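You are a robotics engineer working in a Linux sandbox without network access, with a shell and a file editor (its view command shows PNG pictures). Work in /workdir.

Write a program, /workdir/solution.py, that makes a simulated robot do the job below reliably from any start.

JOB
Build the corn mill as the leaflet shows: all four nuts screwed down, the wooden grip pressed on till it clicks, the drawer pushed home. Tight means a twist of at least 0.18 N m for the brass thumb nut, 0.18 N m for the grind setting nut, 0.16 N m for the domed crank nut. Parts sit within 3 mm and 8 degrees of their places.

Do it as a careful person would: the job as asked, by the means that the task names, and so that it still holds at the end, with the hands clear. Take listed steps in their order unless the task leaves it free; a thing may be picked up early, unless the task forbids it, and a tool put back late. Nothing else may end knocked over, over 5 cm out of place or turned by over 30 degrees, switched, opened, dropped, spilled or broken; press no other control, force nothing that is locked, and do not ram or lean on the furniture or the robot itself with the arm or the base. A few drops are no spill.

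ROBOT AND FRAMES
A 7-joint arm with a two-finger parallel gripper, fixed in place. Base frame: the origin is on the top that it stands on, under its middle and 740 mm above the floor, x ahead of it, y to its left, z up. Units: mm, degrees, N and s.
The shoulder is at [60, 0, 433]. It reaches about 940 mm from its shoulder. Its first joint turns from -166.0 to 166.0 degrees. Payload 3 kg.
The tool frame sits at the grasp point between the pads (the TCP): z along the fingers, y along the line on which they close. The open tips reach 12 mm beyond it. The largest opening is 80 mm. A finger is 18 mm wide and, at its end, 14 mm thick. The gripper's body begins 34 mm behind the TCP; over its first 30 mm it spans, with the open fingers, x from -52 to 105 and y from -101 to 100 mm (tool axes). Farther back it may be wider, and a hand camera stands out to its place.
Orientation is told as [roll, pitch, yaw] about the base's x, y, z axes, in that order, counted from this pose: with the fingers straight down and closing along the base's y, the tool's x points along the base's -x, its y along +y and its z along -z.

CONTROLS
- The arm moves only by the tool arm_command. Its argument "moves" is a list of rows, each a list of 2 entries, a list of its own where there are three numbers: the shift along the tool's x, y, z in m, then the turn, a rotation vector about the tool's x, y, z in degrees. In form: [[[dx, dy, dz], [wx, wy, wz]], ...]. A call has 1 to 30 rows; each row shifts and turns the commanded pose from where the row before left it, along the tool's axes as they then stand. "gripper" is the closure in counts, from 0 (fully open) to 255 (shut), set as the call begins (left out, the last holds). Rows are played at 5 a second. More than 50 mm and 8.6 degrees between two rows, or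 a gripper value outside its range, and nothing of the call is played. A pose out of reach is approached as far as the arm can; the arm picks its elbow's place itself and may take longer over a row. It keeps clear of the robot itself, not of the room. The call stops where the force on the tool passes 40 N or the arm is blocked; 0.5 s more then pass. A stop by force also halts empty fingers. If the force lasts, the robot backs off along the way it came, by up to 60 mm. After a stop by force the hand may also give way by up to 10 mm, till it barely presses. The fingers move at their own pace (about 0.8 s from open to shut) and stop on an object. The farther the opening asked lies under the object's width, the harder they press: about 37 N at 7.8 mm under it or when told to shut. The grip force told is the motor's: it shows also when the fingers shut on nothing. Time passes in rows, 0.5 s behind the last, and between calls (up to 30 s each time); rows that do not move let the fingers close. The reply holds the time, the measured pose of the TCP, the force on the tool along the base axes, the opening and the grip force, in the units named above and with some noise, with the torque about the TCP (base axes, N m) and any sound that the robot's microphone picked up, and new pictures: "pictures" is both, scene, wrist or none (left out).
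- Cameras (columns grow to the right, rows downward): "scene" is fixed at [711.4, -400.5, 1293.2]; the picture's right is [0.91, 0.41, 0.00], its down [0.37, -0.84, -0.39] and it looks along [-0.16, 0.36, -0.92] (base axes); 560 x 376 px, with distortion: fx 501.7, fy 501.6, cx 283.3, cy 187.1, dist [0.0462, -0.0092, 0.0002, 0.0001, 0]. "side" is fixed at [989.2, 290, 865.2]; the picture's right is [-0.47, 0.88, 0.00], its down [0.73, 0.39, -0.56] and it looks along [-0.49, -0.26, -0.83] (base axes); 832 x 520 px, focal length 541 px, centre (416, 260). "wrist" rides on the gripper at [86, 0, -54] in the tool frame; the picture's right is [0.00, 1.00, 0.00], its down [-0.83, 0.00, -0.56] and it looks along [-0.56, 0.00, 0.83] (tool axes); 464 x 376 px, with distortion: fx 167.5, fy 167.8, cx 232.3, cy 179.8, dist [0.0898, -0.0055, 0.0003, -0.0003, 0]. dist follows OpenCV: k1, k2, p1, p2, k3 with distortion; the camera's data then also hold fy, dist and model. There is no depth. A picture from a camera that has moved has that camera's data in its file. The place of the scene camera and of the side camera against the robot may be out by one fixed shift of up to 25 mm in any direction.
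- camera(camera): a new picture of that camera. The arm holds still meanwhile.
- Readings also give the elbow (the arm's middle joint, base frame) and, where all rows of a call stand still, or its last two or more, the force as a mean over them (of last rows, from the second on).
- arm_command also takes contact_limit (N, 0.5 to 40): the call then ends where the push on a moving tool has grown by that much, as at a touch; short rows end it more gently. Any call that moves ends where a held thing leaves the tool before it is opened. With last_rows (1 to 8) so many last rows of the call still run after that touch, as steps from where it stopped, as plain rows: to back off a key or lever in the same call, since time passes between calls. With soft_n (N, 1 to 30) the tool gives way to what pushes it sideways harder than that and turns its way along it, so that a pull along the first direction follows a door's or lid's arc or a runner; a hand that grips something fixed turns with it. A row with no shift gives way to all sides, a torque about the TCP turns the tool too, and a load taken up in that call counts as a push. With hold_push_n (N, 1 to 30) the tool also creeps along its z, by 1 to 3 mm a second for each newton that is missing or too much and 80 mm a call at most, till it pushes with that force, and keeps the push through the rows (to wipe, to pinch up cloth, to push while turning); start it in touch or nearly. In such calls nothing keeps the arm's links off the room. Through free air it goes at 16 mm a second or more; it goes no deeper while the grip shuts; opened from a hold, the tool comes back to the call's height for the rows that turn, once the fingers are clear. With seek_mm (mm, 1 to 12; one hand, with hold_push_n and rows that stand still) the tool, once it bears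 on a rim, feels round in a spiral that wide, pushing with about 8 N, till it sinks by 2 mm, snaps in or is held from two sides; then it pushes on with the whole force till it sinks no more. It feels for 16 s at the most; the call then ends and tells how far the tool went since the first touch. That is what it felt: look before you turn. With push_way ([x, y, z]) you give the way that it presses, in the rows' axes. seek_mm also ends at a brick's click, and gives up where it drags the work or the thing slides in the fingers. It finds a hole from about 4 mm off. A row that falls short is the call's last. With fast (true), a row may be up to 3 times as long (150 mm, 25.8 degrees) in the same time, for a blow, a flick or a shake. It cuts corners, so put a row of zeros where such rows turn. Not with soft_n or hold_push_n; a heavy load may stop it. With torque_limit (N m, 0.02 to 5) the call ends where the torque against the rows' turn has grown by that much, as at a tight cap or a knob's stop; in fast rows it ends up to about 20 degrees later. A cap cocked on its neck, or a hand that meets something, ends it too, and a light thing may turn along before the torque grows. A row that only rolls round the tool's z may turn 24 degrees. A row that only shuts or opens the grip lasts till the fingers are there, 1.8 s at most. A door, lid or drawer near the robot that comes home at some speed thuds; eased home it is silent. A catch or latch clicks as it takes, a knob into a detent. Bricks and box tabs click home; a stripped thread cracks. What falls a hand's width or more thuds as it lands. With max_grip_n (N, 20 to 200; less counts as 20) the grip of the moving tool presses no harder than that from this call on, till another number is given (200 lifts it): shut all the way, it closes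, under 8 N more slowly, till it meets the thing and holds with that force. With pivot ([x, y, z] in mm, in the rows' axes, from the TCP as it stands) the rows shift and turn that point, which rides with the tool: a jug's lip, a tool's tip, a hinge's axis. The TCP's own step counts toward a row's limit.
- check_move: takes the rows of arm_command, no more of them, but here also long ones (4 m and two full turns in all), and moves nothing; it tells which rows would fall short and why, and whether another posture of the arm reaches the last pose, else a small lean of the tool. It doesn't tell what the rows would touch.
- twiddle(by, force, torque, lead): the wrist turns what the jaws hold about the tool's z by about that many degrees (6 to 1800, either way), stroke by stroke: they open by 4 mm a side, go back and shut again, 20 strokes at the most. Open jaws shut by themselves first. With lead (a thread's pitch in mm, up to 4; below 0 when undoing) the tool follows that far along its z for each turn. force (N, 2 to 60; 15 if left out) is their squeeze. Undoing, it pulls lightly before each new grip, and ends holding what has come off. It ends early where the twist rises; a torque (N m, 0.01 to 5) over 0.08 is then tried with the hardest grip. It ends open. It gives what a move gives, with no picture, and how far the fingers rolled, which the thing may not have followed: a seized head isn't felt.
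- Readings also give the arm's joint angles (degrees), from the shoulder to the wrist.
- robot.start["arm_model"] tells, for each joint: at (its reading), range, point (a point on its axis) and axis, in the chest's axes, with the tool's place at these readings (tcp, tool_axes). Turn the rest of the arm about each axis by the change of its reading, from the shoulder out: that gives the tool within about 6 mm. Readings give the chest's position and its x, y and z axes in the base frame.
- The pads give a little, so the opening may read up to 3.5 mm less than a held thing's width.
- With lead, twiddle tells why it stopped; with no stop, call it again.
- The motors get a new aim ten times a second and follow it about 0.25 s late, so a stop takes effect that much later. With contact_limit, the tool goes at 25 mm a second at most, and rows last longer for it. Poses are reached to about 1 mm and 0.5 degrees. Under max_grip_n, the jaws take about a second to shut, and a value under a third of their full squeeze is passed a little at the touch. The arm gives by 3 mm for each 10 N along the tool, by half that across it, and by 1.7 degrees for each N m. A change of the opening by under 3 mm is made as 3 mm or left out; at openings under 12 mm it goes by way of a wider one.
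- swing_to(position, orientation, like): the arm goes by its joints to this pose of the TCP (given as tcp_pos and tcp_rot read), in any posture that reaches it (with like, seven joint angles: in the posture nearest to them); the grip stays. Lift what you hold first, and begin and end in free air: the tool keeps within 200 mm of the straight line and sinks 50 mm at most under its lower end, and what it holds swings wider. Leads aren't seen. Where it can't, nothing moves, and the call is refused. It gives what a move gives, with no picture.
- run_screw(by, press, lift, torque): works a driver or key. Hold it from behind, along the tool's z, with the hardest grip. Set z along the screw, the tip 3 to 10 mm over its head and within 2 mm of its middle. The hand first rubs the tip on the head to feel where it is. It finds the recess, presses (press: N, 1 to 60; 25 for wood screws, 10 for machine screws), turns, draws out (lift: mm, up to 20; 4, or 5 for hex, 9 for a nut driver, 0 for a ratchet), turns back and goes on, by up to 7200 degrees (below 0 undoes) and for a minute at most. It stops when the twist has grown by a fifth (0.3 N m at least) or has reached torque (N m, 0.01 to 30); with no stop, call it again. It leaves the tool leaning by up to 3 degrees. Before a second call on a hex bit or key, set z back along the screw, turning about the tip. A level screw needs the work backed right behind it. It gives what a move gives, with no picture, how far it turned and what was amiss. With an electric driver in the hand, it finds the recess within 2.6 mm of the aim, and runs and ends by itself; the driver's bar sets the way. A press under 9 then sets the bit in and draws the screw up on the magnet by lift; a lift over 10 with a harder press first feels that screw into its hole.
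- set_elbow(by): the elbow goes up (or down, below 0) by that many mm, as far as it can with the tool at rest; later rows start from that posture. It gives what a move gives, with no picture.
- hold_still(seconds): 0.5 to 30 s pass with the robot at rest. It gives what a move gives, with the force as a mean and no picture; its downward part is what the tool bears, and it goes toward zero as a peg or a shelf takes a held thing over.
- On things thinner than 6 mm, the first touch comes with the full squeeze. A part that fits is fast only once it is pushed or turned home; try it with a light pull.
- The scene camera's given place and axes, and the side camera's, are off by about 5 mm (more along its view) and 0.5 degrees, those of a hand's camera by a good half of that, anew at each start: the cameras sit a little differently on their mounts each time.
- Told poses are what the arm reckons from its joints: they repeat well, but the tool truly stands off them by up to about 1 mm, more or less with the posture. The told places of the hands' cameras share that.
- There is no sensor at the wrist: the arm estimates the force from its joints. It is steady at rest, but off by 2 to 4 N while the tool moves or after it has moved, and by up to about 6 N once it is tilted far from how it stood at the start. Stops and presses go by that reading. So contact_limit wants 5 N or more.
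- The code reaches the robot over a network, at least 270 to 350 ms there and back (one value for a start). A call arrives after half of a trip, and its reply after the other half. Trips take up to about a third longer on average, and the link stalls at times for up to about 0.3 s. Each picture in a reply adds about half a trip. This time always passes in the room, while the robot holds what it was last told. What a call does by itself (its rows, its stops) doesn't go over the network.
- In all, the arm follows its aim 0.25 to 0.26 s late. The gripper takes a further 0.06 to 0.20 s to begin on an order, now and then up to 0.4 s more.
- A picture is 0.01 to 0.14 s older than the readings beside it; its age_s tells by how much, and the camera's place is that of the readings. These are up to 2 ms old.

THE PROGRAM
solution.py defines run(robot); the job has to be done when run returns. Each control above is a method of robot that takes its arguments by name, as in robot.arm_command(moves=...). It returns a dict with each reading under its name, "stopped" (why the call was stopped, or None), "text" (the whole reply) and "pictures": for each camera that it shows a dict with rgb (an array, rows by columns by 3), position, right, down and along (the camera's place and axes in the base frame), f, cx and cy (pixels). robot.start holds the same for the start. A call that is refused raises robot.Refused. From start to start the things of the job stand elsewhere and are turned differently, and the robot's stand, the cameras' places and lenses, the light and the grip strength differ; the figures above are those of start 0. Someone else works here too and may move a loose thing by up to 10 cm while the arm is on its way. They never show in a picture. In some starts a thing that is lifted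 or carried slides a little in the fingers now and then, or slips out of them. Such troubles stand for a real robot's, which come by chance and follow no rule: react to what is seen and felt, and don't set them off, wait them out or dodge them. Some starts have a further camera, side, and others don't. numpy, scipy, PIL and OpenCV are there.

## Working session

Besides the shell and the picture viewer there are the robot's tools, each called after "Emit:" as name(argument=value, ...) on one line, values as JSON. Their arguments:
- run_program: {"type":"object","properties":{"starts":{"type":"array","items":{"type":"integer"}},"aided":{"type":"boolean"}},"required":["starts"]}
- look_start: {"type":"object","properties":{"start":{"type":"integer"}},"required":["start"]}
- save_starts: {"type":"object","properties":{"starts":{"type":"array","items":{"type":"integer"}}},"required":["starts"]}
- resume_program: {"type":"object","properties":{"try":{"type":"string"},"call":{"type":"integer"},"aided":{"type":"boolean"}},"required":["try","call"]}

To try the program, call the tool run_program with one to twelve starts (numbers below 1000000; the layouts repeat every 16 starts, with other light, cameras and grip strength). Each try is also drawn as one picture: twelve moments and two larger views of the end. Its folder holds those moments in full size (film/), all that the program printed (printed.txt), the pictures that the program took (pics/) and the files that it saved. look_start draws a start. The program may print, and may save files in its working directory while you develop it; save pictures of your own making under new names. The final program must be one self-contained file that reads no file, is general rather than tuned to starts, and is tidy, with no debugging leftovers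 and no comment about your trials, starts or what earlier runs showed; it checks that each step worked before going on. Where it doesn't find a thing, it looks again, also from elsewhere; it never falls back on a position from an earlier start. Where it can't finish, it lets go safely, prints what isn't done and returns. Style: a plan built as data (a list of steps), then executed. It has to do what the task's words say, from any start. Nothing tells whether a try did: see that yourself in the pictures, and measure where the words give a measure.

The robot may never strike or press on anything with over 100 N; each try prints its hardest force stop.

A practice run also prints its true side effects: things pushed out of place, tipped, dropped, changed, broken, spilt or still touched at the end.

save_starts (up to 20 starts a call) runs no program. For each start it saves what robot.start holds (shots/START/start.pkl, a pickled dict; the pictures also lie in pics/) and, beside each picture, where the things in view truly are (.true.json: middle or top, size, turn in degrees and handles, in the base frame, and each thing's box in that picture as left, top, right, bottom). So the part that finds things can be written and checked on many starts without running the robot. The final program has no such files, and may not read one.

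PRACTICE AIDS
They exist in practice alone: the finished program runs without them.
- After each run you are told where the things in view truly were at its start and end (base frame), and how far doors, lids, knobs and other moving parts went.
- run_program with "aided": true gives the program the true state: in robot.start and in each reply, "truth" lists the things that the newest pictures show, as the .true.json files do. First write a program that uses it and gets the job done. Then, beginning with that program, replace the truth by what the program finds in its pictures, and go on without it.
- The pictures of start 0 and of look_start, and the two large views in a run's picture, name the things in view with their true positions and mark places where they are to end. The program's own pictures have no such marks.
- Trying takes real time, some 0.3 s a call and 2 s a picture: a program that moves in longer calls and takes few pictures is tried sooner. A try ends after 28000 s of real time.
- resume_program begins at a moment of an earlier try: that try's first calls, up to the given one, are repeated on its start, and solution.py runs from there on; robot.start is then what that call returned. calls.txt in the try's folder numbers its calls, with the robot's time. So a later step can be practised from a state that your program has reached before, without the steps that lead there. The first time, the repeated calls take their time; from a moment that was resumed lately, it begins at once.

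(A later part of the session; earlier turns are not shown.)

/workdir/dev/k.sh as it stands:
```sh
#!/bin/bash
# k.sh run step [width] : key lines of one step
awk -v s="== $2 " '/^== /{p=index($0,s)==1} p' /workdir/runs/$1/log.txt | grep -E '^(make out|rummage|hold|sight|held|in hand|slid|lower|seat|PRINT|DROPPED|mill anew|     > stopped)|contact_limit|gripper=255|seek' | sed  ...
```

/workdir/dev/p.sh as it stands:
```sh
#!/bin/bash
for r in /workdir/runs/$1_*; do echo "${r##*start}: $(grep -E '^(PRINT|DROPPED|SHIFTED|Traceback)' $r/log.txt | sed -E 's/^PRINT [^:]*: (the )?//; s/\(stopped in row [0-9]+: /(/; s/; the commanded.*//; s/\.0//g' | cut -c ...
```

```bash
cd /workdir && cat src/i_steps.py
```

```text
# ---------------------------------------------------------------- the steps

FRONT = np.array([0.0, -1.0, 0.0])
THREAD_TURNS = 6.1
PROOF_TORQUE = 0.22


def survey(job, step):
    job.bench.survey()


def leave_on_seat(job, step, target):
    """Lets the held part go, and counts it as loose again unless it then sits on its seat."""
    least, part = 0.33 if job.is_holding() else 0.42, job.let_go()
    seat = raised(target, step.seat[2, 3] - target[2, 3]) @ pose(pitch=step.sag)
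    part.fitted = job.sits(part, seat, least=least, within=step.within) or job.arm.snapped
    if not part.fitted:
        raise part.lose("does not sit on its seat")


def put_on(job, step):
    """Slides a part down over its pin, feeling for the way where it bears."""
    if job.finds_seated(step):
        return
    arm, target = job.arm, job.fetch(step)
    job.carry(target, step.past)
    job.align(target)
    for _ in range(4):
        if job.lower(target[2, 3]):
            break
        arm.follow([arm.aim] * 3, hold_push_n=7, seek_mm=3, push_way=(-arm.aim[2, :3]).tolist())
    if job.is_holding() and job.held_place()[2, 3] > target[2, 3] + (16 if step.fall else 6):
        raise Trouble(f"the {step.kind.name} does not go down")
    leave_on_seat(job, step, target)


def is_over_both_studs(job):
    job.sight_held()
    holes = apply(job.held_place(), [(-STUD_X, 0, 0), (STUD_X, 0, 0)])
    note("holes", holes.round(1))
    return holes[:, 2].max() < STUD_TOP - 2.5


def put_on_studs(job, step):
    """Lowers the hopper over both studs; where it bears on one, it is lifted and tried again a little aside."""
    if job.finds_seated(step):
        return
    target = job.fetch(step)
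    job.carry(target)
    job.align(target)
    job.lower(step.seat[2, 3] + 27)
    for x, y, yaw in ((0, 0, 0), (0, 0, 0), (0, 1, 0), (0, -1, 0), (1, 0, 0), (-1, 0, 0), (0, 0, 0.7), (0, 0, -0.7)):
        job.align(pose(x, y, 0, yaw) @ target, hides_mill=True)
        if job.lower(target[2, 3]) and (not job.is_holding() or is_over_both_studs(job)):
            leave_on_seat(job, step, target)
            return
        job.arm.line(raised(job.arm.aim, max(step.seat[2, 3] + 27 - job.held_place()[2, 3], 4)), 3, contact_limit=15)
    raise Trouble("the hopper does not go over its studs")


def slide_in(job, step):
    """Sets the drawer's back end down on the mill's foot, and slides it in till the foot carries it."""
    arm = job.arm

    def tool_for(y, z, dip=0.0):
        return job.tool_for(pose(0, y, z, roll=-dip))

    job.fetch(step)
    job.carry(pose(0, -225))
    job.align(pose(0, -215), hides_mill=True)
    for _ in range(3):
        if job.is_holding():
            arm.go(tool_for(-192, 22))
            job.sight_held()
            arm.line(tool_for(-190, 14.5, 1.7), 3, contact_limit=10)
        if job.is_holding():
            entered = tool_for(-160, 14.5, 1.5)
            arm.follow(line_path(arm.aim, entered, 2) + line_path(entered, tool_for(-115, 13), 3), contact_limit=10)
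        note("slid", show(job.held_place()))
        if job.held_place()[1, 3] > -135:
            job.let_go().fitted = True
            return
        if job.is_holding():
            arm.line(tool_for(-200, 16), 3, contact_limit=12)
    raise Trouble("the drawer did not go in")


def push_home(job, step):
    """Pushes on the drawer's front, with a finger on each side of its knob."""
    arm = job.arm

    def tool_at(y, z=54):
        return job.on_mill(hand((0, y, z), 90, -10))

    arm.come_down(tool_at(-170, 110), gripper=closure(40))
    arm.line(tool_at(-170), 5, contact_limit=10)
    for limit in (9, 9, 13):
        arm.line(tool_at(-78), 3, contact_limit=limit)
        note("pushed", job.from_mill(arm.tool)[:3, 3].round(1))
        if job.from_mill(arm.tool)[1, 3] > -86:
            break
        arm.go(tool_at(job.from_mill(arm.tool)[1, 3] - 4))
    arm.move(line_path(arm.aim, tool_at(-150)) + line_path(tool_at(-150), tool_at(-150, 110)))
    if not job.sits(job.fitted_at(step), step.seat, FRONT):
        raise Trouble("the drawer is not home")


def widest_swing(points, place, opening):
    """How far the hand can turn a nut in one stroke without meeting anything, and the yaw to begin at."""
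    best, swing = (0, 0), -5
    for spin in range(-100, 201, 5):
        yaw = bearing(place[:3, 3]) + spin
        swing = swing + 5 if can_enter(hand(place[:3, 3], yaw), opening + 5, points) else -5
        if best[0] < swing <= 235:
            best = swing, yaw
    return min(best[0], 180), best[1]


def stroke(arm, start, swing, opening, step):
    """Turns the nut between the jaws and goes back; returns the angle, and whether the nut seemed to resist."""
    resisted = not arm.follow(arm.rolling(swing, step.lead), gripper=255, torque_limit=0.25, max_grip_n=step.squeeze)
    angle = wrap(heading(inverse(start) @ arm.tool) - 90) + 90
    back = arm.rolling(-angle, step.lead)
    arm.follow(back + line_path(back[-1], start), gripper=closure(opening), max_grip_n=200)
    return angle, resisted


def tighten(arm, start, opening, step):
    """Tells whether the nut stands the proof torque; if so, it is turned on till the jaws slip over its flats."""
    arm.go(start @ pose(yaw=5))
    tight = "rose to the torque" in arm.call("twiddle", by=28, force=60, torque=PROOF_TORQUE)["text"]
    arm.go(start, gripper=closure(opening))
    if tight:
        path = line_path(arm.aim, arm.aim @ pose(yaw=40), turn=4)
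        arm.follow([arm.aim, *path], gripper=255, max_grip_n=step.squeeze)
        arm.follow([arm.aim], gripper=closure(opening), max_grip_n=200)
    return tight


def screw_down(job, step):
    """Runs a nut down its thread stroke by stroke, and tightens it."""
    arm, part, width = job.arm, job.fitted_at(step), HOLDS[step.kind][0].width
    opening, middle = round(width + 9), raised(step.seat, 15.5)
    swing, yaw = widest_swing(job.bench.cloud(part.place, part), job.on_mill(middle), opening)
    note("swing", round(yaw - heading(job.bench.mill.place)) % 360, swing)
    if swing < 25:
        raise Trouble(f"the hand has no room to turn the {part.kind.name}")
    start = hand(job.on_mill(middle)[:3, 3], yaw)
    arm.come_down(backed(start, 30), gripper=closure(opening))
    if not arm.line(start, 4, contact_limit=8):
        raise Trouble(f"the fingers met something on the way to the {part.kind.name}")
    arm.follow([arm.aim], gripper=255, max_grip_n=step.squeeze)
    if abs(arm.opening - width) > 4:
        arm.follow([arm.aim], gripper=closure(opening), max_grip_n=200)
        raise Trouble(f"the {part.kind.name} is not between the jaws")
    turns, balks, tight = 0.0, 0, False
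    while not tight and turns < THREAD_TURNS + 1.5:
        angle, resisted = stroke(arm, start, swing, opening, step)
        turns, balks = turns + max(angle, 20) / 360, (balks + 1) * resisted
        tight = (balks > 2 or turns + balks / 2 > THREAD_TURNS + 0.3) and tighten(arm, start, opening, step)
    note("run down after", round(turns, 1))
    arm.go(backed(arm.aim, 50))
    if not (job.sits(part, step.seat, least=0.25) and tight):
        raise Trouble(f"the {part.kind.name} is not {'down' if tight else 'tight'}")


def over_crank(job, point, opening, *but):
    """The easiest upright pose of the hand at a point of the mill, with its jaws across the crank."""
    points = job.bench.cloud(job.on_mill(pose(*point)), *but)
    tools = [job.on_mill(hand(point, yaw, pitch)) for yaw in (270, 90) for pitch in (0, 15, -15, 30)]
    return min(tools, key=lambda tool: strain(tool) + 200 * (not can_enter(tool, opening, points)))


def pinch(job, part, point):
    """Shuts the jaws across the crank's far end, which brings the crank to the middle of its play."""
    arm, tool = job.arm, job.from_mill(over_crank(job, point, 50, part))
    arm.come_down(backed(job.on_mill(tool), 45), gripper=closure(50))
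    job.bench.sight_mill(job.bench.look())
    if not job.bench.doubts_mill and arm.line(job.on_mill(tool), 4, contact_limit=8):
        arm.follow([arm.aim] * 4, gripper=255)
        arm.jaws(50)
    arm.go(backed(arm.aim, 45))


def straighten(job, step):
    part = job.fitted_at(step)
    pinch(job, part, apply(step.seat, (CRANK_LENGTH, 0, 14)))
    if not job.sits(part, step.seat):
        raise Trouble("the crank does not point to the back")


def press_on(job, step):
    """Presses on the grip's top with the shut fingers, harder each time, till it clicks."""
    arm, part = job.arm, job.fitted_at(step)
    top = over_crank(job, apply(step.seat, (0, 0, 38.5 + 12)), 0, part)
    arm.travel(raised(top, 25), gripper=255)
    for limit in (18, 28, 35):
        if not arm.snapped:
            arm.line(raised(top, -16), 1, contact_limit=limit)
            note("pressed", arm.reply["wrist_force"], change(top, arm.tool))
            arm.go(raised(top, 15))
    if not arm.snapped:
        raise Trouble("the grip has not clicked")
    if not job.sits(part, step.seat):
        pinch(job, part, apply(step.seat, (0, 0, 26)))
        raise Trouble("the grip is not at its place")


@dataclass(frozen=True, eq=False)
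class Step:
    name: str
    action: Callable
    kind: Kind = None
    seat: np.ndarray = None  # where the part is to be after the step, in the mill's frame
    within: float = 3.0  # how far off its seat the pictures may put it
    past: tuple = None  # a spot to carry it past, which keeps it from being over the open hopper
    fall: float = 0.0  # how far it may slide down by itself where the hand cannot follow
    fall_at_need: float = 0.0  # how much farther, once no better hold is to be had
    fall_cost: float = 0.1
    sag: float = 0.0  # how far it tips by its own weight once it is let go
    lead: float = 1.0
    squeeze: float = 30.0  # the grip with which the jaws slip on a nut before its thread comes to harm


PLAN = [
    Step("find the mill and its parts", survey),
    Step("slide the drawer in", slide_in, DRAWER, pose(0, -115, 12)),
    Step("push the drawer home", push_home, DRAWER, pose(0, -65.3, 12)),
    Step("put the spring on the spindle", put_on, SPRING, pose(z=80), within=7, fall=75),
    Step("put the ring burr in its socket", put_on, RING, pose(z=80), fall=20, fall_at_need=40, fall_cost=2.0),
    Step("put the cone burr on the spindle", put_on, CONE, pose(z=96), fall=20),
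    Step("put the hopper on its studs", put_on_studs, HOPPER, pose(z=104), fall=17),
    Step("set the first thumb nut on its stud", put_on, THUMB_NUT, pose(STUD_X, 0, 115), past=(75, -90)),
    Step("screw the first thumb nut down", screw_down, THUMB_NUT, pose(STUD_X, 0, 109)),
    Step("set the second thumb nut on its stud", put_on, THUMB_NUT, pose(-STUD_X, 0, 115), past=(-55, -100)),
    Step("screw the second thumb nut down", screw_down, THUMB_NUT, pose(-STUD_X, 0, 109)),
    Step("set the grind nut on the spindle", put_on, GRIND_NUT, pose(z=158)),
    Step("screw the grind nut down", screw_down, GRIND_NUT, pose(z=149.3), lead=1.5, squeeze=22),
    Step("put the crank on the square", put_on, CRANK, pose(z=168, yaw=90), sag=8),
    Step("set the domed nut on the spindle", put_on, DOMED_NUT, pose(z=184)),
    Step("screw the domed nut down", screw_down, DOMED_NUT, pose(z=178)),
    Step("straighten the crank", straighten, CRANK, pose(z=168, yaw=90)),
    Step("set the grip on the crank's pin", put_on, GRIP, pose(0, CRANK_LENGTH, 180)),
    Step("press the grip on", press_on, GRIP, pose(0, CRANK_LENGTH, 177.5)),
]
ATTEMPTS = 9


def tries(job, name, action):
    """Runs an action; tells whether it went without trouble."""
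    try:
        action()
        return True
    except (Trouble, ValueError, job.arm.robot.Refused) as trouble:
        print(f"{name}: {trouble}")
        return False


def carry_out(job, step):
    """Does a step, beginning it anew after trouble; tells whether it got done."""
    job.bench.trusts_mill = False
    for _ in range(ATTEMPTS):
        tries(job, "unwind the arm", job.arm.unwind)
        if tries(job, step.name, lambda: step.action(job, step)):
            return True
        if not any(tries(job, "free the hand", job.recover) for _ in range(3)):
            break
    return False


def run(robot):
    job = Job(robot)
    for number, step in enumerate(PLAN):
        begin(job, step)
        if not carry_out(job, step):
            print("Not done:", "; ".join(step.name for step in PLAN[number:]))
            break
    tries(job, "withdraw", job.withdraw)
```

```bash
cd /workdir && bash dev/p.sh 030 70
```

```text
0: DROPPED spring 112 5|spring slipped out|DROPPED thumb nut 113 0|3 thumb nut slipped out|DROPPED grind nut 120 10|grind nut slipped out|
1: DROPPED thumb nut -114 5|thumb nut slipped out|2 thumb nut lies where the hand cannot get at it|thumb nut lies otherwise than it seemed to|thumb nut is no longer where it was|set the second thumb nut on its stud; set the grind nut on the spindle|
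10: cone burr is no longer where it was|DROPPED wooden grip 118 60|wooden grip slipped out|
12: DROPPED ring burr -20 0|ring burr slipped out|4 ring burr is no longer where it was|put the ring burr in its socket; put the cone burr on the spindle; put|
2: DROPPED cone burr 120 10|cone burr slipped out|4 cone burr lies where the hand cannot get at it|put the cone burr on the spindle; put the hopper on its studs; set the|
3: 3 thumb nut slipped out|DROPPED grind nut 32 0|grind nut slipped out|grind nut is no longer where it was|grind nut did not come between the jaws|grind nut lies where the hand cannot get at it|grind nut is no longer where it was|set the grind nut on the spindle|
4: DROPPED domed nut -113 0|domed nut slipped out|domed nut is no longer where it was|2 domed nut lies where the hand cannot get at it|domed nut is not to be seen|set the domed nut on the spindle|
5: DROPPED domed nut -26 -8|domed nut slipped out|domed nut did not come between the jaws|3 domed nut is no longer where it was|set the domed nut on the spindle|
6: grind nut is no longer where it was|DROPPED grind nut 121 -5|grind nut slipped out|grind nut lies otherwise than it seemed to|grind nut did not come between the jaws|DROPPED crank 125 0|crank slipped out|
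7: spring slipped out|spring did not come between the jaws|spring slipped out|spring did not come between the jaws|DROPPED ring burr -132 0|ring burr slipped out|4 ring burr lies where the hand cannot get at it|put the ring burr in its socket; put the cone burr on the spindle; put|
8: DROPPED thumb nut 75 -90|thumb nut slipped out|DROPPED thumb nut -55 -100|thumb nut slipped out|DROPPED grind nut 62 0|grind nut slipped out|
9: DROPPED spring 20 0|spring slipped out|4 spring lies where the hand cannot get at it|put the spring on the spindle; put the cone burr on the spindle; put t|
```

```bash
cd /workdir && cat src/f_bench.py
```

```text
# ---------------------------------------------------------------- what is known of the table

KIT = (HOPPER, DRAWER, CRANK, CONE, RING, GRIND_NUT, GRIP, THUMB_NUT, THUMB_NUT, SPRING, DOMED_NUT)
LOOK_ALIKES = {SPRING, DOMED_NUT}
SURE = 1.1  # the merit at which the search for a lost part ends


@dataclass(eq=False)
class Part:
    kind: Kind
    place: np.ndarray
    fitted: bool = False
    lost: bool = False  # whether its place is only a guess
    stray: bool = False  # whether it has left the place where it was laid out
    views: list = field(default_factory=list)  # the close views of it as it lies now

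    @property
    def middle(self):
        return pose(*apply(self.place, self.kind.middle))

    def is_near(self, place, distance, angle):
        """Whether it is that close to a pose, or to one in which it looks the same."""
        off = inverse(place) @ self.place
        turn = abs(wrap(heading(off), self.kind.period)) if self.kind.period else 0
        return np.linalg.norm(off[:3, 3]) < distance and np.hypot(lean(off), turn) < angle

    def lose(self, how):
        """Marks it as to be looked for anew; returns the trouble to raise."""
        self.lost = self.stray = True
        return Trouble(f"the {self.kind.name} {how}")


def overlap(a, b):
    """Whether the two parts would take up the same room."""
    return any(one.kind.shape.way_out(one.place, apply(other.place, other.kind.probes), UP, 2.0) > 0
               for one, other in ((a, b), (b, a)))


def share_out(kinds, found):
    """Gives each of the kinds a spot of its own from the (merit, part) pairs, with the most merit in all."""
    spots, table = [], {}
    for merit, part in best_first(found):
        spot = next((spot for spot in spots if overlap(spot, part)), part)
        if spot is part:
            spots.append(part)
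        table.setdefault((part.kind, spot), (merit, part))
    merits = np.reshape([table.get((kind, spot), [0])[0] for kind in kinds for spot in spots], (len(kinds), len(spots)))
    pairs = [(kinds[row], spots[column]) for row, column in zip(*linear_sum_assignment(merits, maximize=True))]
    return [table[pair] for pair in pairs if pair in table]


def spots_between(parts):
    """Bare places on the kit's boards: half way between two parts, and clear of the pegs and rests under them."""
    pairs = [(a.middle, b.middle) for a, b in combinations(parts, 2) if 70 < gap(a.middle, b.middle) < 190]
    spots = [pose(*(a[:2, 3] + b[:2, 3]) / 2, BOARD) for a, b in pairs]
    return [spot for spot in spots
            if all(gap(spot, part.middle) > (32 if part.kind.laid_out == BOARD else 80) for part in parts)]


class Bench:
    """The mill, the leaflet and the parts, as the cameras have shown them."""

    def __init__(self, arm):
        self.arm, self.mount = arm, np.eye(4)
        self.mill, self.parts, self.boards, self.first_views, self.spots = None, [], [], [], []
        self.doubts_mill = self.trusts_mill = False
        self.misses = []  # the grasps that have failed

    def others(self, *but):
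        return [(part.kind.shape, part.place) for part in self.parts if part not in but and not part.lost]

    def look(self):
        picture = self.arm.robot.camera(camera="wrist")["pictures"]["wrist"]
        return View(picture, self.arm.tool, self.arm.opening).correct(self.mount)

    def look_from(self, tool):
        self.arm.go_round_to(tool, self.cloud(tool, reach=FAR))
        return self.look()

    def find_mill(self):
        """Picks the mill out of the fixed cameras' pictures, and makes sure of it from above."""
        pictures = self.arm.robot.start["pictures"]
        guesses = [guess for name in ("scene", "side") if name in pictures
                   for guess in Search([View(pictures[name])], (350, -150), 750, 5.0).find(BODY, count=6)]
        for _, guess in best_first(guesses)[:6]:
            self.arm.travel(above(hand([*guess[:2, 3], 320], bearing(guess[:2, 3]))), gripper=0)
            found = Search([self.look()], guess[:2, 3], 250, 3.0).find(BODY, count=4)
            note("mill", [round(merit, 2) for merit, _ in found])
            if found and found[0][0] > 0.13:
                return found[0][1]
        raise Trouble("the mill's body is not to be seen")

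    def survey(self):
        """Finds the mill, tunes the hand camera on it from four sides, and finds the rest."""
        guess = self.find_mill()
        outward = heading(guess) + 180 * (abs(wrap(heading(guess) - bearing(guess[:2, 3]))) > 90)
        views = [self.look_from(hand([*guess[:2, 3], 225], outward + turn)) for turn in (-90, 0, 85, 165)]
        fits = [fit(views, BODY.shape, guess @ pose(yaw=turn), (5, 5, 0, 0, 0, 3),
                    (8, 8, 6, 6, 4, 4, 3, 2, 2, 1.5, 1.5), mount=np.eye(4)) for turn in (0, 180)]
        place, support, self.mount = max(fits, key=lambda result: result[1])
        note("calibration", show(place), [round(result[1], 2) for result in fits], untwist(self.mount).round(2))
        views = [view.correct(self.mount) for view in views]
        note("each", [round(agreement([view], BODY.shape, place, ()), 2) for view in views])
        if support < 0.3 or min(agreement([view], BODY.shape, place, ()) for view in views) < 0.35:
            raise Trouble("the mill's body does not look as it should")
        self.mill = Part(BODY, place, fitted=True)
        self.parts = [self.mill]
        self.find_leaflet(views)
        views += self.side_views(150, 0)
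        self.take_stock(views)
        laid_out = [part for part in self.parts if part.kind in KIT and not part.lost]
        self.boards, self.spots = list(self.find_boards(views, laid_out)), spots_between(laid_out)
        self.first_views = [view.mask([(part.kind.shape, part.place) for part in laid_out]) for view in views]

    def side_views(self, x, turn):
        """Pictures of the table from that far out on both sides of the mill."""
        sides = sorted(apply(self.mill.place, [[(x, -10, 230), (x, -110, 230)], [(-x, -110, 230), (-x, -10, 230)]]),
                       key=lambda points: np.linalg.norm(points[0, :2]))
        return [self.look_from(hand(point, bearing(point) + spin + turn))
                for points, spin in zip(sides, (180, 0)) for point in points]

    def find_leaflet(self, views):
        for merit, place in Search(views, self.mill.place[:2, 3], 480, 5.0, self.others()).find(LEAFLET, count=8):
            if (inverse(place) @ self.mill.place)[1, 3] > 0:
                place = place @ pose(yaw=180)
            note("leaflet", round(merit, 2), show(inverse(self.mill.place) @ place))
            if merit > 0.17:
                self.parts.append(Part(LEAFLET, place))
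                return

    def find_boards(self, views, parts):
        """The boards that the parts are laid out on, which face the same way as the mill."""
        search = Search(views, self.mill.place[:2, 3], 600, 5.0, self.others())
        for kind in BOARDS:
            for _, guess in search.guesses(kind, np.eye(4), 30):
                place, support, _ = fit(views, kind.shape, guess, kind.slack(6), others=search.others)
                beside = [part for part in parts if gap(place, part.middle) > 150]
                if support > 0.3 and len(beside) < len(parts) - 1:
                    note("board", round(support, 2), show(place))
                    yield Part(kind, place @ pose(yaw=180 * (place[:3, 1] @ self.mill.place[:3, 1] < 0)))
                    parts = beside
                    break

    def take_stock(self, views):
        """Finds the parts of the kit in the views; those that do not show clearly count as lost."""
        missing = list(KIT)
        for least in (0.3, 0.24, 0.0):
            search = Search(views, self.mill.place[:2, 3], 500, 2.0, self.others())
            found = [(merit, Part(kind, place, lost=not least)) for kind in dict.fromkeys(missing)
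                     for merit, place in search.find(kind, count=4 if kind.period else 12)]
            found = [pair for pair in found if not any(overlap(pair[1], other) for other in self.parts)]
            for merit, part in share_out(missing, found):
                if merit > least:
                    note("found", part.kind.name, round(merit, 2), versus(part))
                    missing.remove(part.kind)
                    self.parts.append(part)
        self.parts += [Part(kind, self.mill.place, lost=True) for kind in missing]

    def cloud(self, near, *but, reach=300):
        """Points on the things round a place."""
        things = self.others(*but) + [(board.kind.shape, board.place) for board in self.boards]
        points = np.vstack([np.empty((0, 3)), *(apply(place, shape.cloud) for shape, place in things)])
        return points[np.linalg.norm(points[:, :2] - near[:2, 3], axis=1) < reach]

    def close_views(self, part):
        """Pictures of a part from three sides, from as low as the hand can turn over it however it lies."""
        arm, polar = self.arm, to_polar(hand(part.middle[:3, 3] + max(part.kind.size / 2 + 30, 55) * UP, 0))
        polar[0] = np.clip(polar[0], 290, 730)
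        tools = [from_polar(np.r_[polar[:3], spin, 0, 0]) for spin in np.linspace(-60, 160, 17)]
        points = self.cloud(part.middle)
        rise = max(rise_over(hand_bodies(tool, 80), points) for tool in tools)
        return [self.look_from(raised(tool, rise)) for tool in tools[::8 if to_polar(arm.aim)[3] < 50 else -8]]

    def make_out(self, part):
        """Works out from a part's close views how it lies near its place; returns (merit, place)."""
        kind, others = part.kind, self.others(part)
        search = Search(part.views, part.middle[:2, 3], 45 + kind.size, max(kind.size / 45, 1.5), others)
        guesses = [part.place, *(place for _, place in search.find_stray(kind, 3))]
        ground = self.cloud(part.place, part, *(other for other in self.parts if other.kind is LEAFLET))
        merit, place = Swarm(part.views, kind, others, ground).best_fit(guesses)
        note("make out", kind.name, round(merit, 2), "col", round(colour_match(part.views, kind, place), 2), show(place), versus(Part(kind, place)))
        return merit, place

    def examine(self, part, bonus=0.0):
        """Looks closely at where a part is thought to be; returns (merit, place, views) for what shows there."""
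        for _ in range(2):
            looked_at, part.views = part.middle, self.close_views(part)
            merit, part.place = self.make_out(part)
            if merit < 1 or gap(looked_at, part.middle) < 45:
                break
        misses = sum(gap(part.middle, miss) < 20 for miss in self.misses)
        return merit + bonus - 0.04 * misses, part.place, part.views

    def is_behind_leaflet(self, place):
        offsets = [(inverse(part.place) @ place)[:2, 3] for part in self.parts if part.kind is LEAFLET]
        return any(abs(x) < 230 and y > 20 for x, y in offsets)

    def likely_places(self, kind, sweep):
        """(promise, place) pairs for a lost part: by what has changed since the survey, or from other places."""
        views = (self.side_views(*sweep) if sweep else
                 [self.look_from(view.tool).compare(view) for view in self.first_views])
        found = Search(views, self.mill.place[:2, 3], 500, 2.0, self.others()).find_stray(kind, 8)
        found = best_first(((merit + 0.15) * (0.2 + newness(views, kind, place)), place) for merit, place in found
                           if not self.is_behind_leaflet(place))
        note("rummage", [(round(float(m), 2), apply(p, kind.middle).round().tolist()) for m, p in found[:6]])
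        return found

    def was_mixed_up(self, part, merit):
        """Where the close views of a part show its look-alike better, the two change places; tells whether they did."""
        for other in self.parts:
            if {part.kind, other.kind} == LOOK_ALIKES and not other.fitted:
                rival, place = self.make_out(Part(other.kind, part.place, views=part.views))
                if rival > max(merit, 1.0) and gap(place, other.place) > 30:
                    part.place, other.place = other.place, place
                    return True
        return False

    def rummage(self, part):
        """Looks for a lost part where it was last, and then all over the table; returns its place and views."""
        tried, finds = [], [self.examine(part)]
        if self.was_mixed_up(part, finds[0][0]):
            finds = [self.examine(part)]
        for sweep, least in ((None, 1.04), ((120, -40), 1.0), ((170, 20), 0.85)):
            allowed = len(tried) + 4
            for promise, place in self.likely_places(part.kind, sweep) if finds[0][0] < SURE else ():
                part.place = place
                if finds[0][0] < SURE and len(tried) < allowed and all(gap(part.middle, other) > 30 for other in tried):
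                    tried.append(part.middle)
                    finds = best_first([*finds, self.examine(part, (promise - 0.2) / 5)])
            if finds[0][0] > least:
                return finds[0][1:]
        raise Trouble(f"the {part.kind.name} is not to be seen")

    def loose(self, kind):
        """A part of that kind that is not fitted yet: one that has gone astray, or the one nearest to the mill."""
        part = min((part for part in self.parts if part.kind is kind and not part.fitted),
                   key=lambda part: (not part.stray, part.lost, gap(part.place, self.mill.place)))
        part.lost |= kind is CRANK and not part.stray  # its two ends look alike from afar
        if part.lost:
            part.place, part.views = self.rummage(part)
            part.lost, part.stray = False, True
        return part

    def sight(self, part):
        """Measures a loose part once more as the hand comes near it; tells whether it is still there."""
        kind, others = part.kind, self.others(part)
        view = self.look()
        part.views.append(view)
        slack = kind.slack(4) if lean(part.place) < 0.01 else kind.slack(2, 2, 4)
        _, place = hunt(part.views, kind.shape, [part.place], slack, others)
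        support, _ = hunt([view], kind.shape, [place], kind.slack(1, turn=1), others, 0)
        is_there = agreement([view], kind.shape, place, others) + support / 2 > (0.38 if part.stray else 0.6)
        note("sight", kind.name, round(support, 2), change(part.place, place), versus(Part(kind, place)), round(agreement([view], kind.shape, place, others), 2))
        if is_there:
            part.place = place
        return is_there

    def move_mill(self, place):
        """Notes a new place for the mill and all that is on it."""
        shift = place @ inverse(self.mill.place)
        for part in self.parts:
            if part.fitted:
                part.place = shift @ part.place

    def sight_mill(self, view, turn=1.0):
        """Measures the mill once more, a small change counting by half; notes whether it seems moved."""
        others, was = self.others(self.mill), self.mill.place
        place, support, _ = fit([view], BODY.shape, was, BODY.slack(2, turn=turn), others=others)
        note("sight mill", round(support, 2), round(agreement([view], BODY.shape, place, others), 2), change(was, place), versus(Part(BODY, place)))
        self.doubts_mill = not self.trusts_mill and (support + agreement([view], BODY.shape, place, others) < 0.5
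                                                     or shows_better_aside(view, BODY.shape, place, others))
        if support >= 0.3:
            step = untwist(inverse(was) @ place)
            self.move_mill(was @ twist(step * (0.5 if np.linalg.norm(step * (1, 1, 0, 0, 0, 2)) < 4.5 else 1)))

    def follow_mill(self):
        """Looks from four sides for where the mill has been moved to."""
        was, fits = self.mill.place, []
        views = [self.look_from(hand([*was[:2, 3], 300], bearing(was[:2, 3]) + spin)) for spin in (-70, 10, 90, 165)]
        for _, guess in [(0, was), *Search(views, was[:2, 3], 250, 3.0).guesses(BODY, np.eye(4), 6)]:
            self.move_mill(pose(*guess[:2, 3], 0, heading(was) + wrap(heading(guess) - heading(was), 180)))
            fits.append(hunt(views, BODY.shape, [self.mill.place], BODY.slack(4, turn=2), self.others(self.mill), 1))
        support, place = best_first(fits)[0]
        note("mill anew", [round(support, 2) for support, _ in fits], change(was, place), versus(Part(BODY, place)))
        self.doubts_mill, self.trusts_mill = support < 0.3, support >= 0.3 and gap(was, place) < 4
        self.move_mill(was if self.doubts_mill else place)
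        if self.doubts_mill:
            raise Trouble("the mill is not to be seen")

    def look_over(self, spot):
        """Looks down at a spot of the mill with the hand empty, and measures the mill anew."""
        for _ in range(2):
            if self.doubts_mill:
                self.follow_mill()
            point = (self.mill.place @ spot)[:2, 3]
            view = self.look_from(hand([*point, 245], bearing(point) + to_polar(self.arm.aim)[3]) @ pose(x=70))
            self.sight_mill(view)
            if not self.doubts_mill:
                break
        return view
```

```bash
cd /workdir && echo "--2"; bash dev/k.sh 030_start2 5 170 | head -30; echo "--9"; bash dev/k.sh 030_start9 3 170 | head -24; echo "--1"; bash dev/k.sh 030_start1 9 170 | head -60
```

```text
--2
hold 88 0 5 [355,-82,60,52,0,0] 0 to [516,-72,161,30,0,0] [0,0,109] yaw -150 lean 0.0
sight cone burr 0.78 [-0.7,0.3,0,0,0,0] TRUE[0.9,-0.7,0] 0.75
sight cone burr 0.68 [-0,-0,0,0,0,0] TRUE[0.9,-0.7,0] 0.73
#43 arm9 contact_limit=8 p[106,-351.3,60.4] r[-0.1,-0.2,-29.9] F[-0.9,1,0] w29.8 g0.1
#44 arm1 gripper=255 p[106,-351.3,60.5] r[0,-0.2,-29.9] F[-1,0.6,0.3] w17.6 g35.9
held 17.6 [-0.1,0.1,-0.5,0.1,0.2,-0.1]
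#49 arm1 gripper=255 p[123.2,-417.7,194.2] r[-0.1,-0.5,-41.3] F[0.1,-0.4,0.9] w0 g27.7
DROPPED cone burr 120 10
PRINT the cone burr slipped out
sight mill 0.62 0.61 [-0.4,0,0,0,0,0] TRUE[0,-0.2,0] y-0
make out cone burr 1.37 col 0.93 [80.5,-440.1,16.6] yaw 86.2 lean 99.5 TRUE[-1.5,-26.9,-29.6] tilt99
make out cone burr 1.33 col 0.97 [80.2,-439.9,16.9] yaw 84.9 lean 99.3 TRUE[-1.2,-27.1,-29.9] tilt99
PRINT the cone burr lies where the hand cannot get at it
#72 arm14 contact_limit=15 p[77.8,-466.7,211.9] r[0.1,-0.1,-147.3] F[0.2,0,0.7] w79.9 g0.1
sight mill 0.62 0.63 [0.6,0.3,0,0,0,-0.3] TRUE[0.9,-0.5,0] y0
make out cone burr 1.31 col 0.94 [80.5,-440.1,16.8] yaw 83.8 lean 99.1 TRUE[-1.5,-26.9,-29.8] tilt99
PRINT the cone burr lies where the hand cannot get at it
#87 arm14 contact_limit=15 p[78.1,-466.4,212.3] r[0.1,-0.1,-147.5] F[0.7,-0.6,0.6] w79.9 g0
sight mill 0.65 0.64 [-0.2,0.1,0,0,0,0] TRUE[0.5,-0.2,0] y-0
make out cone burr 1.35 col 0.96 [80.2,-440,16.8] yaw 84.7 lean 99.3 TRUE[-1.2,-27,-29.8] tilt99
PRINT the cone burr lies where the hand cannot get at it
#102 arm14 contact_limit=15 p[77.9,-466.4,211.9] r[-0.1,-0.1,-147.8] F[1,-1,0.3] w79.9 g0
sight mill 0.63 0.64 [0.1,-0.3,0,0,0,-0.1] TRUE[0.4,-0.6,0] y0
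make out cone burr 1.35 col 0.96 [80.1,-439.9,16.9] yaw 84.2 lean 99.3 TRUE[-1.1,-27.1,-29.9] tilt99
PRINT the cone burr lies where the hand cannot get at it
#117 arm14 contact_limit=15 p[78.1,-467,211.5] r[-0.3,-0.1,-147.6] F[-0.1,1.3,-0.5] w79.9 g0.2
sight mill 0.62 0.63 [0,0.1,0,0,0,-0] TRUE[0.5,-0.4,0] y0
PRINT put the cone burr on the spindle; put the hopper on its studs; set the first thumb nut on its stud; set the second thumb nut on its stud
--9
hold 54 0 12 [353,-4,22,4,0,0] 0 to [537,-13,161,52,0,0] [0,0,147] yaw -150 lean 0.0
sight spring 0.78 [-1.3,1.7,0,0,0,0] TRUE[-0.3,-0.1,0] 0.56
sight spring 0.72 [-0.1,-0.2,0,0,0,0] TRUE[-0.1,0.1,0] 0.53
#25 arm10 contact_limit=8 p[411.3,-22,22.7] r[0.4,0.1,-0.1] F[0.6,-0.5,-0.3] w29.6 g0.2
#26 arm1 gripper=255 p[411.4,-22,22.2] r[0.4,0.1,-0.1] F[1.8,-0.9,-2] w17.1 g26.4
held 17.1 [-0.3,0,-0.2,-0.4,-0.1,0.1]
#31 arm1 gripper=255 p[564.9,-125.5,220.1] r[0.7,0,38.6] F[1.5,1,0.2] w0 g19.9
DROPPED spring 20 0
PRINT the spring slipped out
sight mill 0.66 0.65 [-0.1,-0.1,0,0,0,-0.1] TRUE[-0.5,0.6,0] y0
make out spring 1.2 col 0.76 [568.5,-117.7,78.6] yaw -122.2 lean 0 TRUE[-0.5,0.7,1.4]
make out domed nut 1.02 col 0.34 [566.9,-119.1,100.7] yaw -70.5 lean 150.3 TRUE[215.1,52.1,-92.7]
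PRINT the spring lies where the hand cannot get at it
#43 arm14 contact_limit=15 p[563.9,-125.2,265.4] r[0.1,-0.2,-73.6] F[0.1,-0.3,-1.5] w79.9 g0
sight mill 0.7 0.69 [-0.3,0.3,0,0,0,-0] TRUE[-0.9,0.9,0] y0
make out spring 1.13 col 0.87 [568.5,-117.9,79.9] yaw -38.3 lean 0 TRUE[-0.5,0.9,0.1]
make out domed nut 0.94 col 0.23 [565.5,-118.5,102.1] yaw -71.7 lean 149.9 TRUE[216.5,51.5,-94.1]
rummage [(0.33,[563,-121,91]),(0.29,[563,-116,91]),(0.28,[568,-119,91]),(0.26,[571,-117,91]),(0.21,[570,-121,95]),(0.2,[569,-116,93])]
make out spring 1.19 col 0.78 [568.6,-117.9,79.1] yaw 95.6 lean 0 TRUE[-0.6,0.9,0.9]
PRINT the spring lies where the hand cannot get at it
#78 arm15 contact_limit=15 p[563,-121,274.6] r[-0.2,0.1,146.2] F[0.1,-0.4,-0.1] w79.9 g0
sight mill 0.63 0.64 [0,-0.3,0,0,0,0] TRUE[-0.6,0.4,0] y0
make out spring 1.13 col 0.89 [568.3,-118.1,79.5] yaw 66.7 lean 0 TRUE[-0.3,1.1,0.5]
make out domed nut 0.92 col 0.16 [566.2,-117.1,101.6] yaw -123.3 lean 147.7 TRUE[215.8,50.1,-93.6]
--1
hold 116 0 39 [215,-0,24,30,-8,13] 0 to [631,-7,131,48,-11,10] [-83.1,0,115] yaw 180 lean 0.0
sight thumb nut 0.63 [-0.3,0.5,0,0,0,0] TRUE[-0.1,-0.2,0] 0.83
sight thumb nut 0.6 [0,-0.5,0,0,0,0] TRUE[-0.2,0.3,0] 0.83
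#112 arm9 contact_limit=8 p[274.4,0.6,23.9] r[-0.1,15.3,30.1] F[-0.4,1.3,0.6] w36.8 g0.1
#113 arm1 gripper=255 p[274.4,0.6,24] r[0,15.3,30.1] F[-0.4,1.4,0.8] w25.5 g31
held 25.5 [0.2,0.1,0,0.2,-0.3,-0.1]
#118 arm1 gripper=255 p[717,-77.2,154.5] r[0.2,15.5,41] F[-2.4,2.3,-0.1] w0 g22
DROPPED thumb nut -114 5
PRINT the thumb nut slipped out
sight mill 0.48 0.59 [0.3,0.3,0,0,0,-0.2] TRUE[-0.1,0.4,0] y0
make out thumb nut 1.03 col 0.86 [717.6,-76.5,-0.1] yaw -175.5 lean 0 TRUE[-0.6,-0.5,0.1]
rummage [(0.3,[718,-77,7]),(0.29,[720,-76,7]),(0.27,[721,-75,18]),(0.27,[718,-77,10]),(0.26,[720,-79,18]),(0.26,[717,-78,9])]
make out thumb nut 0.95 col 0.85 [720.5,-86.4,3.2] yaw 109.2 lean 41.6 TRUE[-3.5,9.4,-3.2]
make out thumb nut 0.74 col 0.12 [806.5,-34.8,-0] yaw -36.3 lean 0 TRUE[-89.5,-42.2,0]
make out thumb nut 0.83 col 0.27 [654.5,-169,92] yaw -79.4 lean 90.6 TRUE(old)[62.5,92,47]
make out thumb nut 1.1 col 0.82 [716.7,-75.6,2.1] yaw -99.6 lean 6.4 TRUE[0.3,-1.4,-2.1]
make out thumb nut 1.06 col 0.85 [717.9,-76.7,-0.1] yaw 159.7 lean 0 TRUE[-0.9,-0.3,0.1]
PRINT the thumb nut lies where the hand cannot get at it
#185 arm15 contact_limit=15 p[716.6,-76.2,244.4] r[-0.1,0.2,153.1] F[-1.8,1.6,-0.2] w79.4 g0
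sight mill 0.58 0.66 [0.5,-0,0,0,0,0] TRUE[0.3,0.3,0] y0
make out thumb nut 1.01 col 0.82 [717.5,-76.5,-0.2] yaw 151 lean 0 TRUE[-0.5,-0.5,0.2]
rummage [(0.32,[719,-77,7]),(0.29,[720,-75,11]),(0.28,[721,-77,6]),(0.27,[721,-74,22]),(0.26,[720,-77,12]),(0.26,[716,-78,11])]
make out thumb nut 1.02 col 0.85 [717.5,-76.7,-0.1] yaw -87.6 lean 0 TRUE[-0.5,-0.3,0.1]
make out thumb nut 1.16 col 0.64 [717.4,-76.8,0] yaw -153.6 lean 0 TRUE[-0.4,-0.2,-0]
make out thumb nut 1.06 col 0.87 [717.5,-76.7,-0.1] yaw 55.5 lean 0 TRUE[-0.5,-0.3,0.1]
make out thumb nut 0.9 col 0.23 [642.7,-148.9,92.2] yaw 103 lean 92 TRUE(old)[74.3,71.9,46.8]
make out thumb nut 0.76 col 0.2 [462.8,-179.9,122.2] yaw -90.6 lean 90.8 TRUE[59.2,70.9,-7.2]
rummage [(0.07,[728,-78,13]),(0.07,[722,-78,12]),(0.07,[705,-58,90]),(0.06,[718,-72,14]),(0.06,[726,-85,18]),(0.05,[944,100,15])]
make out thumb nut 0.77 col 0.38 [862.3,133.9,12.2] yaw 97.7 lean 36.6 TRUE[-145.3,-210.9,-12.2]
make out thumb nut 0.9 col 0.29 [760,-198.1,12.5] yaw -157.1 lean 73.5 TRUE[-43,121.1,-12.5]
make out thumb nut 1.22 col 0.81 [717.7,-77.2,-0.1] yaw -14.9 lean 0 TRUE[-0.7,0.2,0.1]
PRINT the thumb nut lies where the hand cannot get at it
#283 arm15 contact_limit=15 p[694.8,-49.3,244.7] r[-0.1,0.2,155.4] F[-0.4,2.2,-0.7] w79.4 g0
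sight mill 0.56 0.66 [0.1,0.2,0,0,0,0.2] TRUE[0.2,0.4,0] y0
make out thumb nut 0.99 col 0.88 [717.7,-76.5,-0.1] yaw -93.4 lean 0 TRUE[-0.7,-0.5,0.1]
rummage [(0.31,[719,-77,8]),(0.28,[720,-75,12]),(0.26,[721,-77,7]),(0.25,[721,-75,21]),(0.25,[717,-77,9]),(0.24,[729,-77,16])]
make out thumb nut 1.02 col 0.86 [717.3,-76.4,-0.1] yaw 29.3 lean 0 TRUE[-0.3,-0.6,0.1]
make out thumb nut 1.13 col 0.82 [717.5,-77.1,0.3] yaw -52.7 lean 0 TRUE[-0.5,0.1,-0.3]
make out thumb nut 1.01 col 0.89 [717.8,-76.3,-0.1] yaw -171.8 lean 0 TRUE[-0.8,-0.7,0.1]
make out thumb nut 1 col 0.24 [623.6,-174.2,92.4] yaw 100.7 lean 88.7 TRUE[-101.6,65.2,22.6]
make out thumb nut 0.79 col 0.26 [555.7,-175.6,95.5] yaw 4.1 lean 103.9 TRUE[-33.7,66.6,19.5]
make out thumb nut 1.09 col 0.58 [520.1,-111.9,116.7] yaw -135.1 lean 13.7 TRUE[1.9,2.9,-1.7]
hold 48 0 44 [475,-13,135,40,-10,2] 0 to [362,-9,27,9,-0,0] [176,-73.8,8.4] yaw 7.8 lean 4.0
sight thumb nut 0.7 [-2.4,-0.5,-2.3,-1.5,6.1,0] TRUE[0.9,1.3,1.1] 1.0
sight thumb nut 0.71 [-0.7,-0,-0,0.2,4,0] TRUE[0.4,0.9,1.2] 1.0
make out thumb nut 0.65 col 0.24 [449.8,-120.8,118.9] yaw 3.4 lean 88.7 TRUE[72.2,11.8,-3.9]
PRINT the thumb nut lies otherwise than it seemed to
#356 arm14 contact_limit=15 p[523.3,-101.4,234.7] r[-3.4,2.5,26.8] F[-1.9,1.9,-0.4] w37.1 g0
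sight mill 0.52 0.55 [-0.3,-0.4,0,0,0,0.1] TRUE[-0.1,-0.1,0] y-0
hold 48 0 246 [421,-17,133,23,2,36] 0 to [327,-10,29,100,33,6] [206.8,-85.4,11.1] yaw -117.1 lean 23.0
sight thumb nut 0.04 [-0,0.3,0,-0,-0.3,-0] TRUE[72.2,11.5,-3.9] 0.18
PRINT the thumb nut is no longer where it was
#365 arm14 contact_limit=15 p[540.2,-149.4,246.5] r[17.6,31.3,11.1] F[-1.1,2.6,-0.3] w37.1 g0
sight mill 0.47 0.52 [-0.1,0.2,0,0,0,-0.4] TRUE[-0.1,0.3,0] y0
PRINT set the second thumb nut on its stud; set the grind nut on the spindle
```

```bash
cd /workdir && cat src/g_hold.py
```

```text
# ---------------------------------------------------------------- ways to hold the parts

PITCHES = (0, 15, -15, 30, -30, 42, 52)
ROUGH_PITCHES = (-32, -28, *range(-24, 57, 8))
CARRY_HEIGHT = 66.0  # clears all that stands loose on the table
STAND_OFF = 70.0


@dataclass(frozen=True, eq=False)
class Hold:
    tool: np.ndarray  # the tool's pose in the part's frame
    width: float  # what the jaws read when they hold it
    cant: float = 0.0  # how far the hand leans across a wall, which the part follows as the jaws shut
    margin: float = 3.0  # how much room the hand leaves round itself
    give: float = 3.0  # how far the jaws' reading may be off the width

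    @property
    def opening(self):
        return round(self.width + 3 + 3.3 * self.margin)

    def grasp(self, place):
        return place @ self.tool @ pose(roll=self.cant)


def holds_across(width, height, x=0.0, yaws=range(0, 360, 30)):
    """Holds that take a part between the jaws, with the finger tips just above its foot at the lowest."""
    def lowest(pitch):
        return 1.5 + 12.5 * np.cos(np.radians(pitch)) + 9.5 * np.sin(np.radians(abs(pitch)))
    return [Hold(hand((x, 0, max(height, lowest(pitch))), yaw, pitch), width) for yaw in yaws for pitch in PITCHES]


HOLDS = {
    DRAWER: [Hold(hand((side * 41.2, 20, 39), 90), 4.5, cant)
             for side in (-1, 1) for cant in (0, -8, 8, -14, 14, -20, 20, -28, 28)],
    SPRING: holds_across(17, 0),
    RING: holds_across(52, 24, yaws=range(30, 360, 60)),
    CONE: holds_across(17, 52),
    HOPPER: [Hold(pose(yaw=turn) @ hand((44.6, 0, 43), yaw, pitch), 3.0)
             for turn in range(0, 360, 30) for yaw in (90, 270) for pitch in (0, -25, 25)],
    THUMB_NUT: holds_across(24.5, 16),
    GRIND_NUT: holds_across(40, 0),
    CRANK: holds_across(13.5, 0, 24, (0, 180)),
    DOMED_NUT: holds_across(23, 0),
    GRIP: holds_across(27.5, 28),
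}
WAIST_HEIGHTS = {SPRING: 8, CONE: 42, THUMB_NUT: 11, GRIND_NUT: 9.5, DOMED_NUT: 10, GRIP: 25}
CORES = {kind: [(0, 0, height)] for kind, height in WAIST_HEIGHTS.items()} | {
    RING: [(0, 0, 12)], CONE: [(0, 0, 25), (0, 0, 45)], CRANK: [(x, 0, 5.4) for x in range(0, 105, 26)]}
SLANTS = np.array([hand((0, 0, 0), 0, pitch, roll) for pitch in range(-48, 61, 3) for roll in (0, -14, 14, -28, 28)])


def waists(part):
    """Frames in a part along whose y axis the jaws can shut on it, with its widths there."""
    if part.kind is RING:
        return [(pose(z=12, yaw=yaw), 52 if yaw % 60 else 59) for yaw in range(0, 360, 30)]
    if part.kind is CRANK:
        return [(pose(x, 0, 5.4, roll=roll), 8 if roll % 180 else 13.5)
                for x in (50, 30, 75) for roll in range(0, 360, 90)]
    level = np.degrees(np.arctan2(part.place[2, 1], part.place[2, 0]))
    return [(pose(z=WAIST_HEIGHTS[part.kind], yaw=level + yaw), HOLDS[part.kind][0].width)
            for yaw in range(0, 360, 15) if part.kind in WAIST_HEIGHTS]


def most_upright(kind, hold):
    """How the hand sets a part down as upright as the floor lets it, as (cost, the tool's pose over the floor)."""
    ups, held = SLANTS[:, 2, :3], inverse(hold.tool)
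    palm, tips, foot = (-(points @ ups.T).min(axis=0) for points in
                        (PALM.corners, fingers(hold.opening).corners, apply(held, kind.shape.corners)))
    heights = np.max([palm + 3.1, tips + 1, foot], axis=0)
    cosines = np.abs(ups @ held[:3, 2]) if kind.two_faced else ups @ held[:3, 2]
    leans, tilts = np.degrees(np.arccos(np.clip([cosines, -ups[:, 2]], -1, 1)))
    costs = 6 * np.maximum(leans, 5) + tilts + (heights - foot) ** 2
    return costs.min(), raised(SLANTS[costs.argmin()], heights[costs.argmin()])


def off_floor(tool, width, part):
    """The tool's pose, raised as far as the open fingers need to clear what the part lies on."""
    tips = apply(tool, fingers(round(width + 13)).corners)[:, 2].min()
    return raised(tool, max(part.kind.foot(part.place) + 2 - tips, 0))


def tip_holds(part):
    """(cost, hold, pose over the floor) triples that take a part with the finger tips and stand it up."""
    for (frame, width), pitch in product(waists(part), range(0, 360, 4)):
        tool = backed(part.place @ frame @ pose(pitch=pitch), 5)
        if tilt(tool) < 58 and abs(tool[2, 1]) < 0.45:
            hold = Hold(inverse(part.place) @ off_floor(tool, width, part), width)
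            cost, slant = most_upright(part.kind, hold)
            yield cost + strain(tool), hold, slant


def pinched_width(tool, points):
    """How wide the points are where the finger tips would shut on them."""
    x, y, z = apply(inverse(tool), points).T
    between = y[(np.abs(x) < 9) & (z < 10)]
    return np.ptp(between) if len(between) else 0.0


def rough_holds(part, facing):
    """Triples like those of tip_holds that only get a part out of a tight corner, as it lies and from any side."""
    points = apply(part.place, part.kind.shape.cloud)
    for centre, yaw, aside in product(apply(part.place, CORES[part.kind]), range(0, 360, 10), (0, -6, 6)):
        frame = pose(*centre, facing + yaw) @ pose(x=aside)
        local = apply(inverse(frame), points)
        span = local[np.abs(local[:, 0]) < 12, 1]
        width, middle = np.ptp(span), (span.min() + span.max()) / 2
        for pitch, rise in product(ROUGH_PITCHES, (0, 4)) if width < HOLDS[part.kind][0].width + 14 else ():
            tool = off_floor(backed(frame @ hand((0, middle, 0), 0, pitch), 7), width, part)
            rise = max(BOARD + 0.6 - apply(tool, PALM.corners)[:, 2].min(), rise)
            tool = raised(tool, rise)
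            if not rise or pinched_width(tool, points) > width - 1.5:
                cost = 4 * abs(aside) + 2 * width + 8 * rise + strain(tool)
                slant = pose(*-centre[:2], -part.kind.foot(part.place)) @ tool
                for margin in (1.5, 0.5):
                    yield cost - 40 * margin, Hold(inverse(part.place) @ tool, width, 0, margin, width - 5), slant


def way_out(tool, opening, points, direction, margin=3.0):
    """How far the hand must go in that direction to be clear of the points."""
    return max(PALM.way_out(tool, points, direction, margin),
               fingers(opening).way_out(tool, points, direction, margin / 3))


def can_enter(tool, opening, points, margin=3.0):
    """Whether the hand can come down to its stand-off, and go in from there."""
    return (apply(tool, PALM.corners)[:, 2].min() > BOARD + margin
            and way_out(tool, opening, points, -tool[:3, 2], margin) == 0
            and way_out(backed(tool, STAND_OFF), opening, points, UP) == 0)


def carry_path(start, end, opening, kind, held, points, past=None):
    """The way that takes a held part from one pose to just over another, no higher than it need be."""
    path, heights = [start, *arc_path(start, end, 10, 2.5)], []
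    if past is not None:
        nearest = min(path, key=lambda tool: gap(tool, past))
        bend = pose(*(past - nearest)[:2, 3]) @ nearest
        path = [start, *arc_path(start, bend, 10, 2.5), *arc_path(bend, end, 10, 2.5)]
    for tool in path:
        tool = raised(tool, CARRY_HEIGHT - kind.foot(tool @ held))
        heights.append(tool[2, 3] + rise_over([*hand_bodies(tool, opening), (kind.shape, tool @ held)], points))
    heights[0] = max(heights[0], start[2, 3])
    heights = np.minimum(np.maximum.accumulate(heights), np.maximum.accumulate(heights[::-1])[::-1])
    apart = np.abs(np.subtract.outer(*2 * [np.arange(len(path))]))
    heights = (heights - 20 * np.maximum(apart - 1, 0)).max(axis=1)
    path = [raised(tool, height - tool[2, 3]) for tool, height in zip(path, heights)]
    return line_path(start, path[0], 40) + thinned(path)


def thinned(path):
    """The poses of a fine path that make rows of a steady, gentle pace."""
    kept = path[:1]
    for tool, following in zip(path, path[1:]):
        step = untwist(inverse(kept[-1]) @ following)
        if np.linalg.norm(step[:3]) > 23 or np.linalg.norm(step[3:]) > 8:
            kept.append(tool)
    return kept[1:] + path[-1:]
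```

```bash
cd /workdir && grep -n -B6 -A3 -E 'passe[sd] 40|over 40|force on the tool pass' runs/030_start1/log.txt | cut -c1-190 | head -60; grep -E 'stopped' runs/030_start1/log.txt | cut -c1-150 | sed -E 's/row [0-9]+/row/' | sort | uniq -c
```

```text
121-landed [0.6,-0.5,-0.2] [0.0,0.2,-0.2]
122-#56 arm30 contact_limit=6 t140 p[604.7,-93.6,201.1] r[0.1,0.2,41.4] F[-1.0,1.2,0.2] M0.02 w16.8 g31.1 j7 -52 ez694
123-#57 arm20 contact_limit=6 t141 p[604.7,-93.6,200.3] r[0.1,0.2,41.4] F[-0.8,0.4,-0.9] M0.05 w17.1 g31.4 j7 -52 ez694
124-     > stopped in row 2: the force on the tool changed by as much as was asked; the commanded pose now lies on the row's line,as far along as the tool got
125-lower [-0.3,0.7,148.2] yaw -179.8 lean 0.2 TRUE[-0.3,-0.2,-0.2] tilt2
126-#58 arm3 hold_push_n=7 seek_mm=3 push_way=[-0.0,-0.0,1.0] t145 p[604.0,-93.4,158.5] r[0.0,0.2,41.4] F[-0.8,1.9,-2.0] M0.02 w17.1 g31.2 j7 -52 ez674
127:     > stopped in row 3: the force on the tool passed its limit at 40 N (the readings are from after the stop); the commanded pose is now the measured one
128-#59 arm1 contact_limit=6 t146 p[603.9,-93.5,158.5] r[0.0,0.2,41.4] F[-0.5,1.9,-2.4] M0.01 w17.1 g30.9 j7 -52 ez674
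129-lower [0.5,0.5,106.4] yaw -179.8 lean 0.2 TRUE[0.5,-0.2,-0.4] tilt2
130-#60 arm1 gripper=159 t147 p[604.0,-93.5,158.5] r[0.0,0.2,41.4] F[-0.5,1.8,-1.3] M0.01 w30.1 g0.1 j7 -52 ez674
      1      > stopped in row: it sank and bears again,or is held from two sides; the commanded pose is now the measured one
      2      > stopped in row: the force on the tool changed by as much as was asked; the commanded pose now lies on the row's line,as far along as the too
      1      > stopped in row: the force on the tool changed by as much as was asked; the commanded pose now lies on the row's line,as far along as the tool
      1      > stopped in row: the force on the tool passed its limit at 40 N (the readings are from after the stop); the commanded pose is now the measured
```

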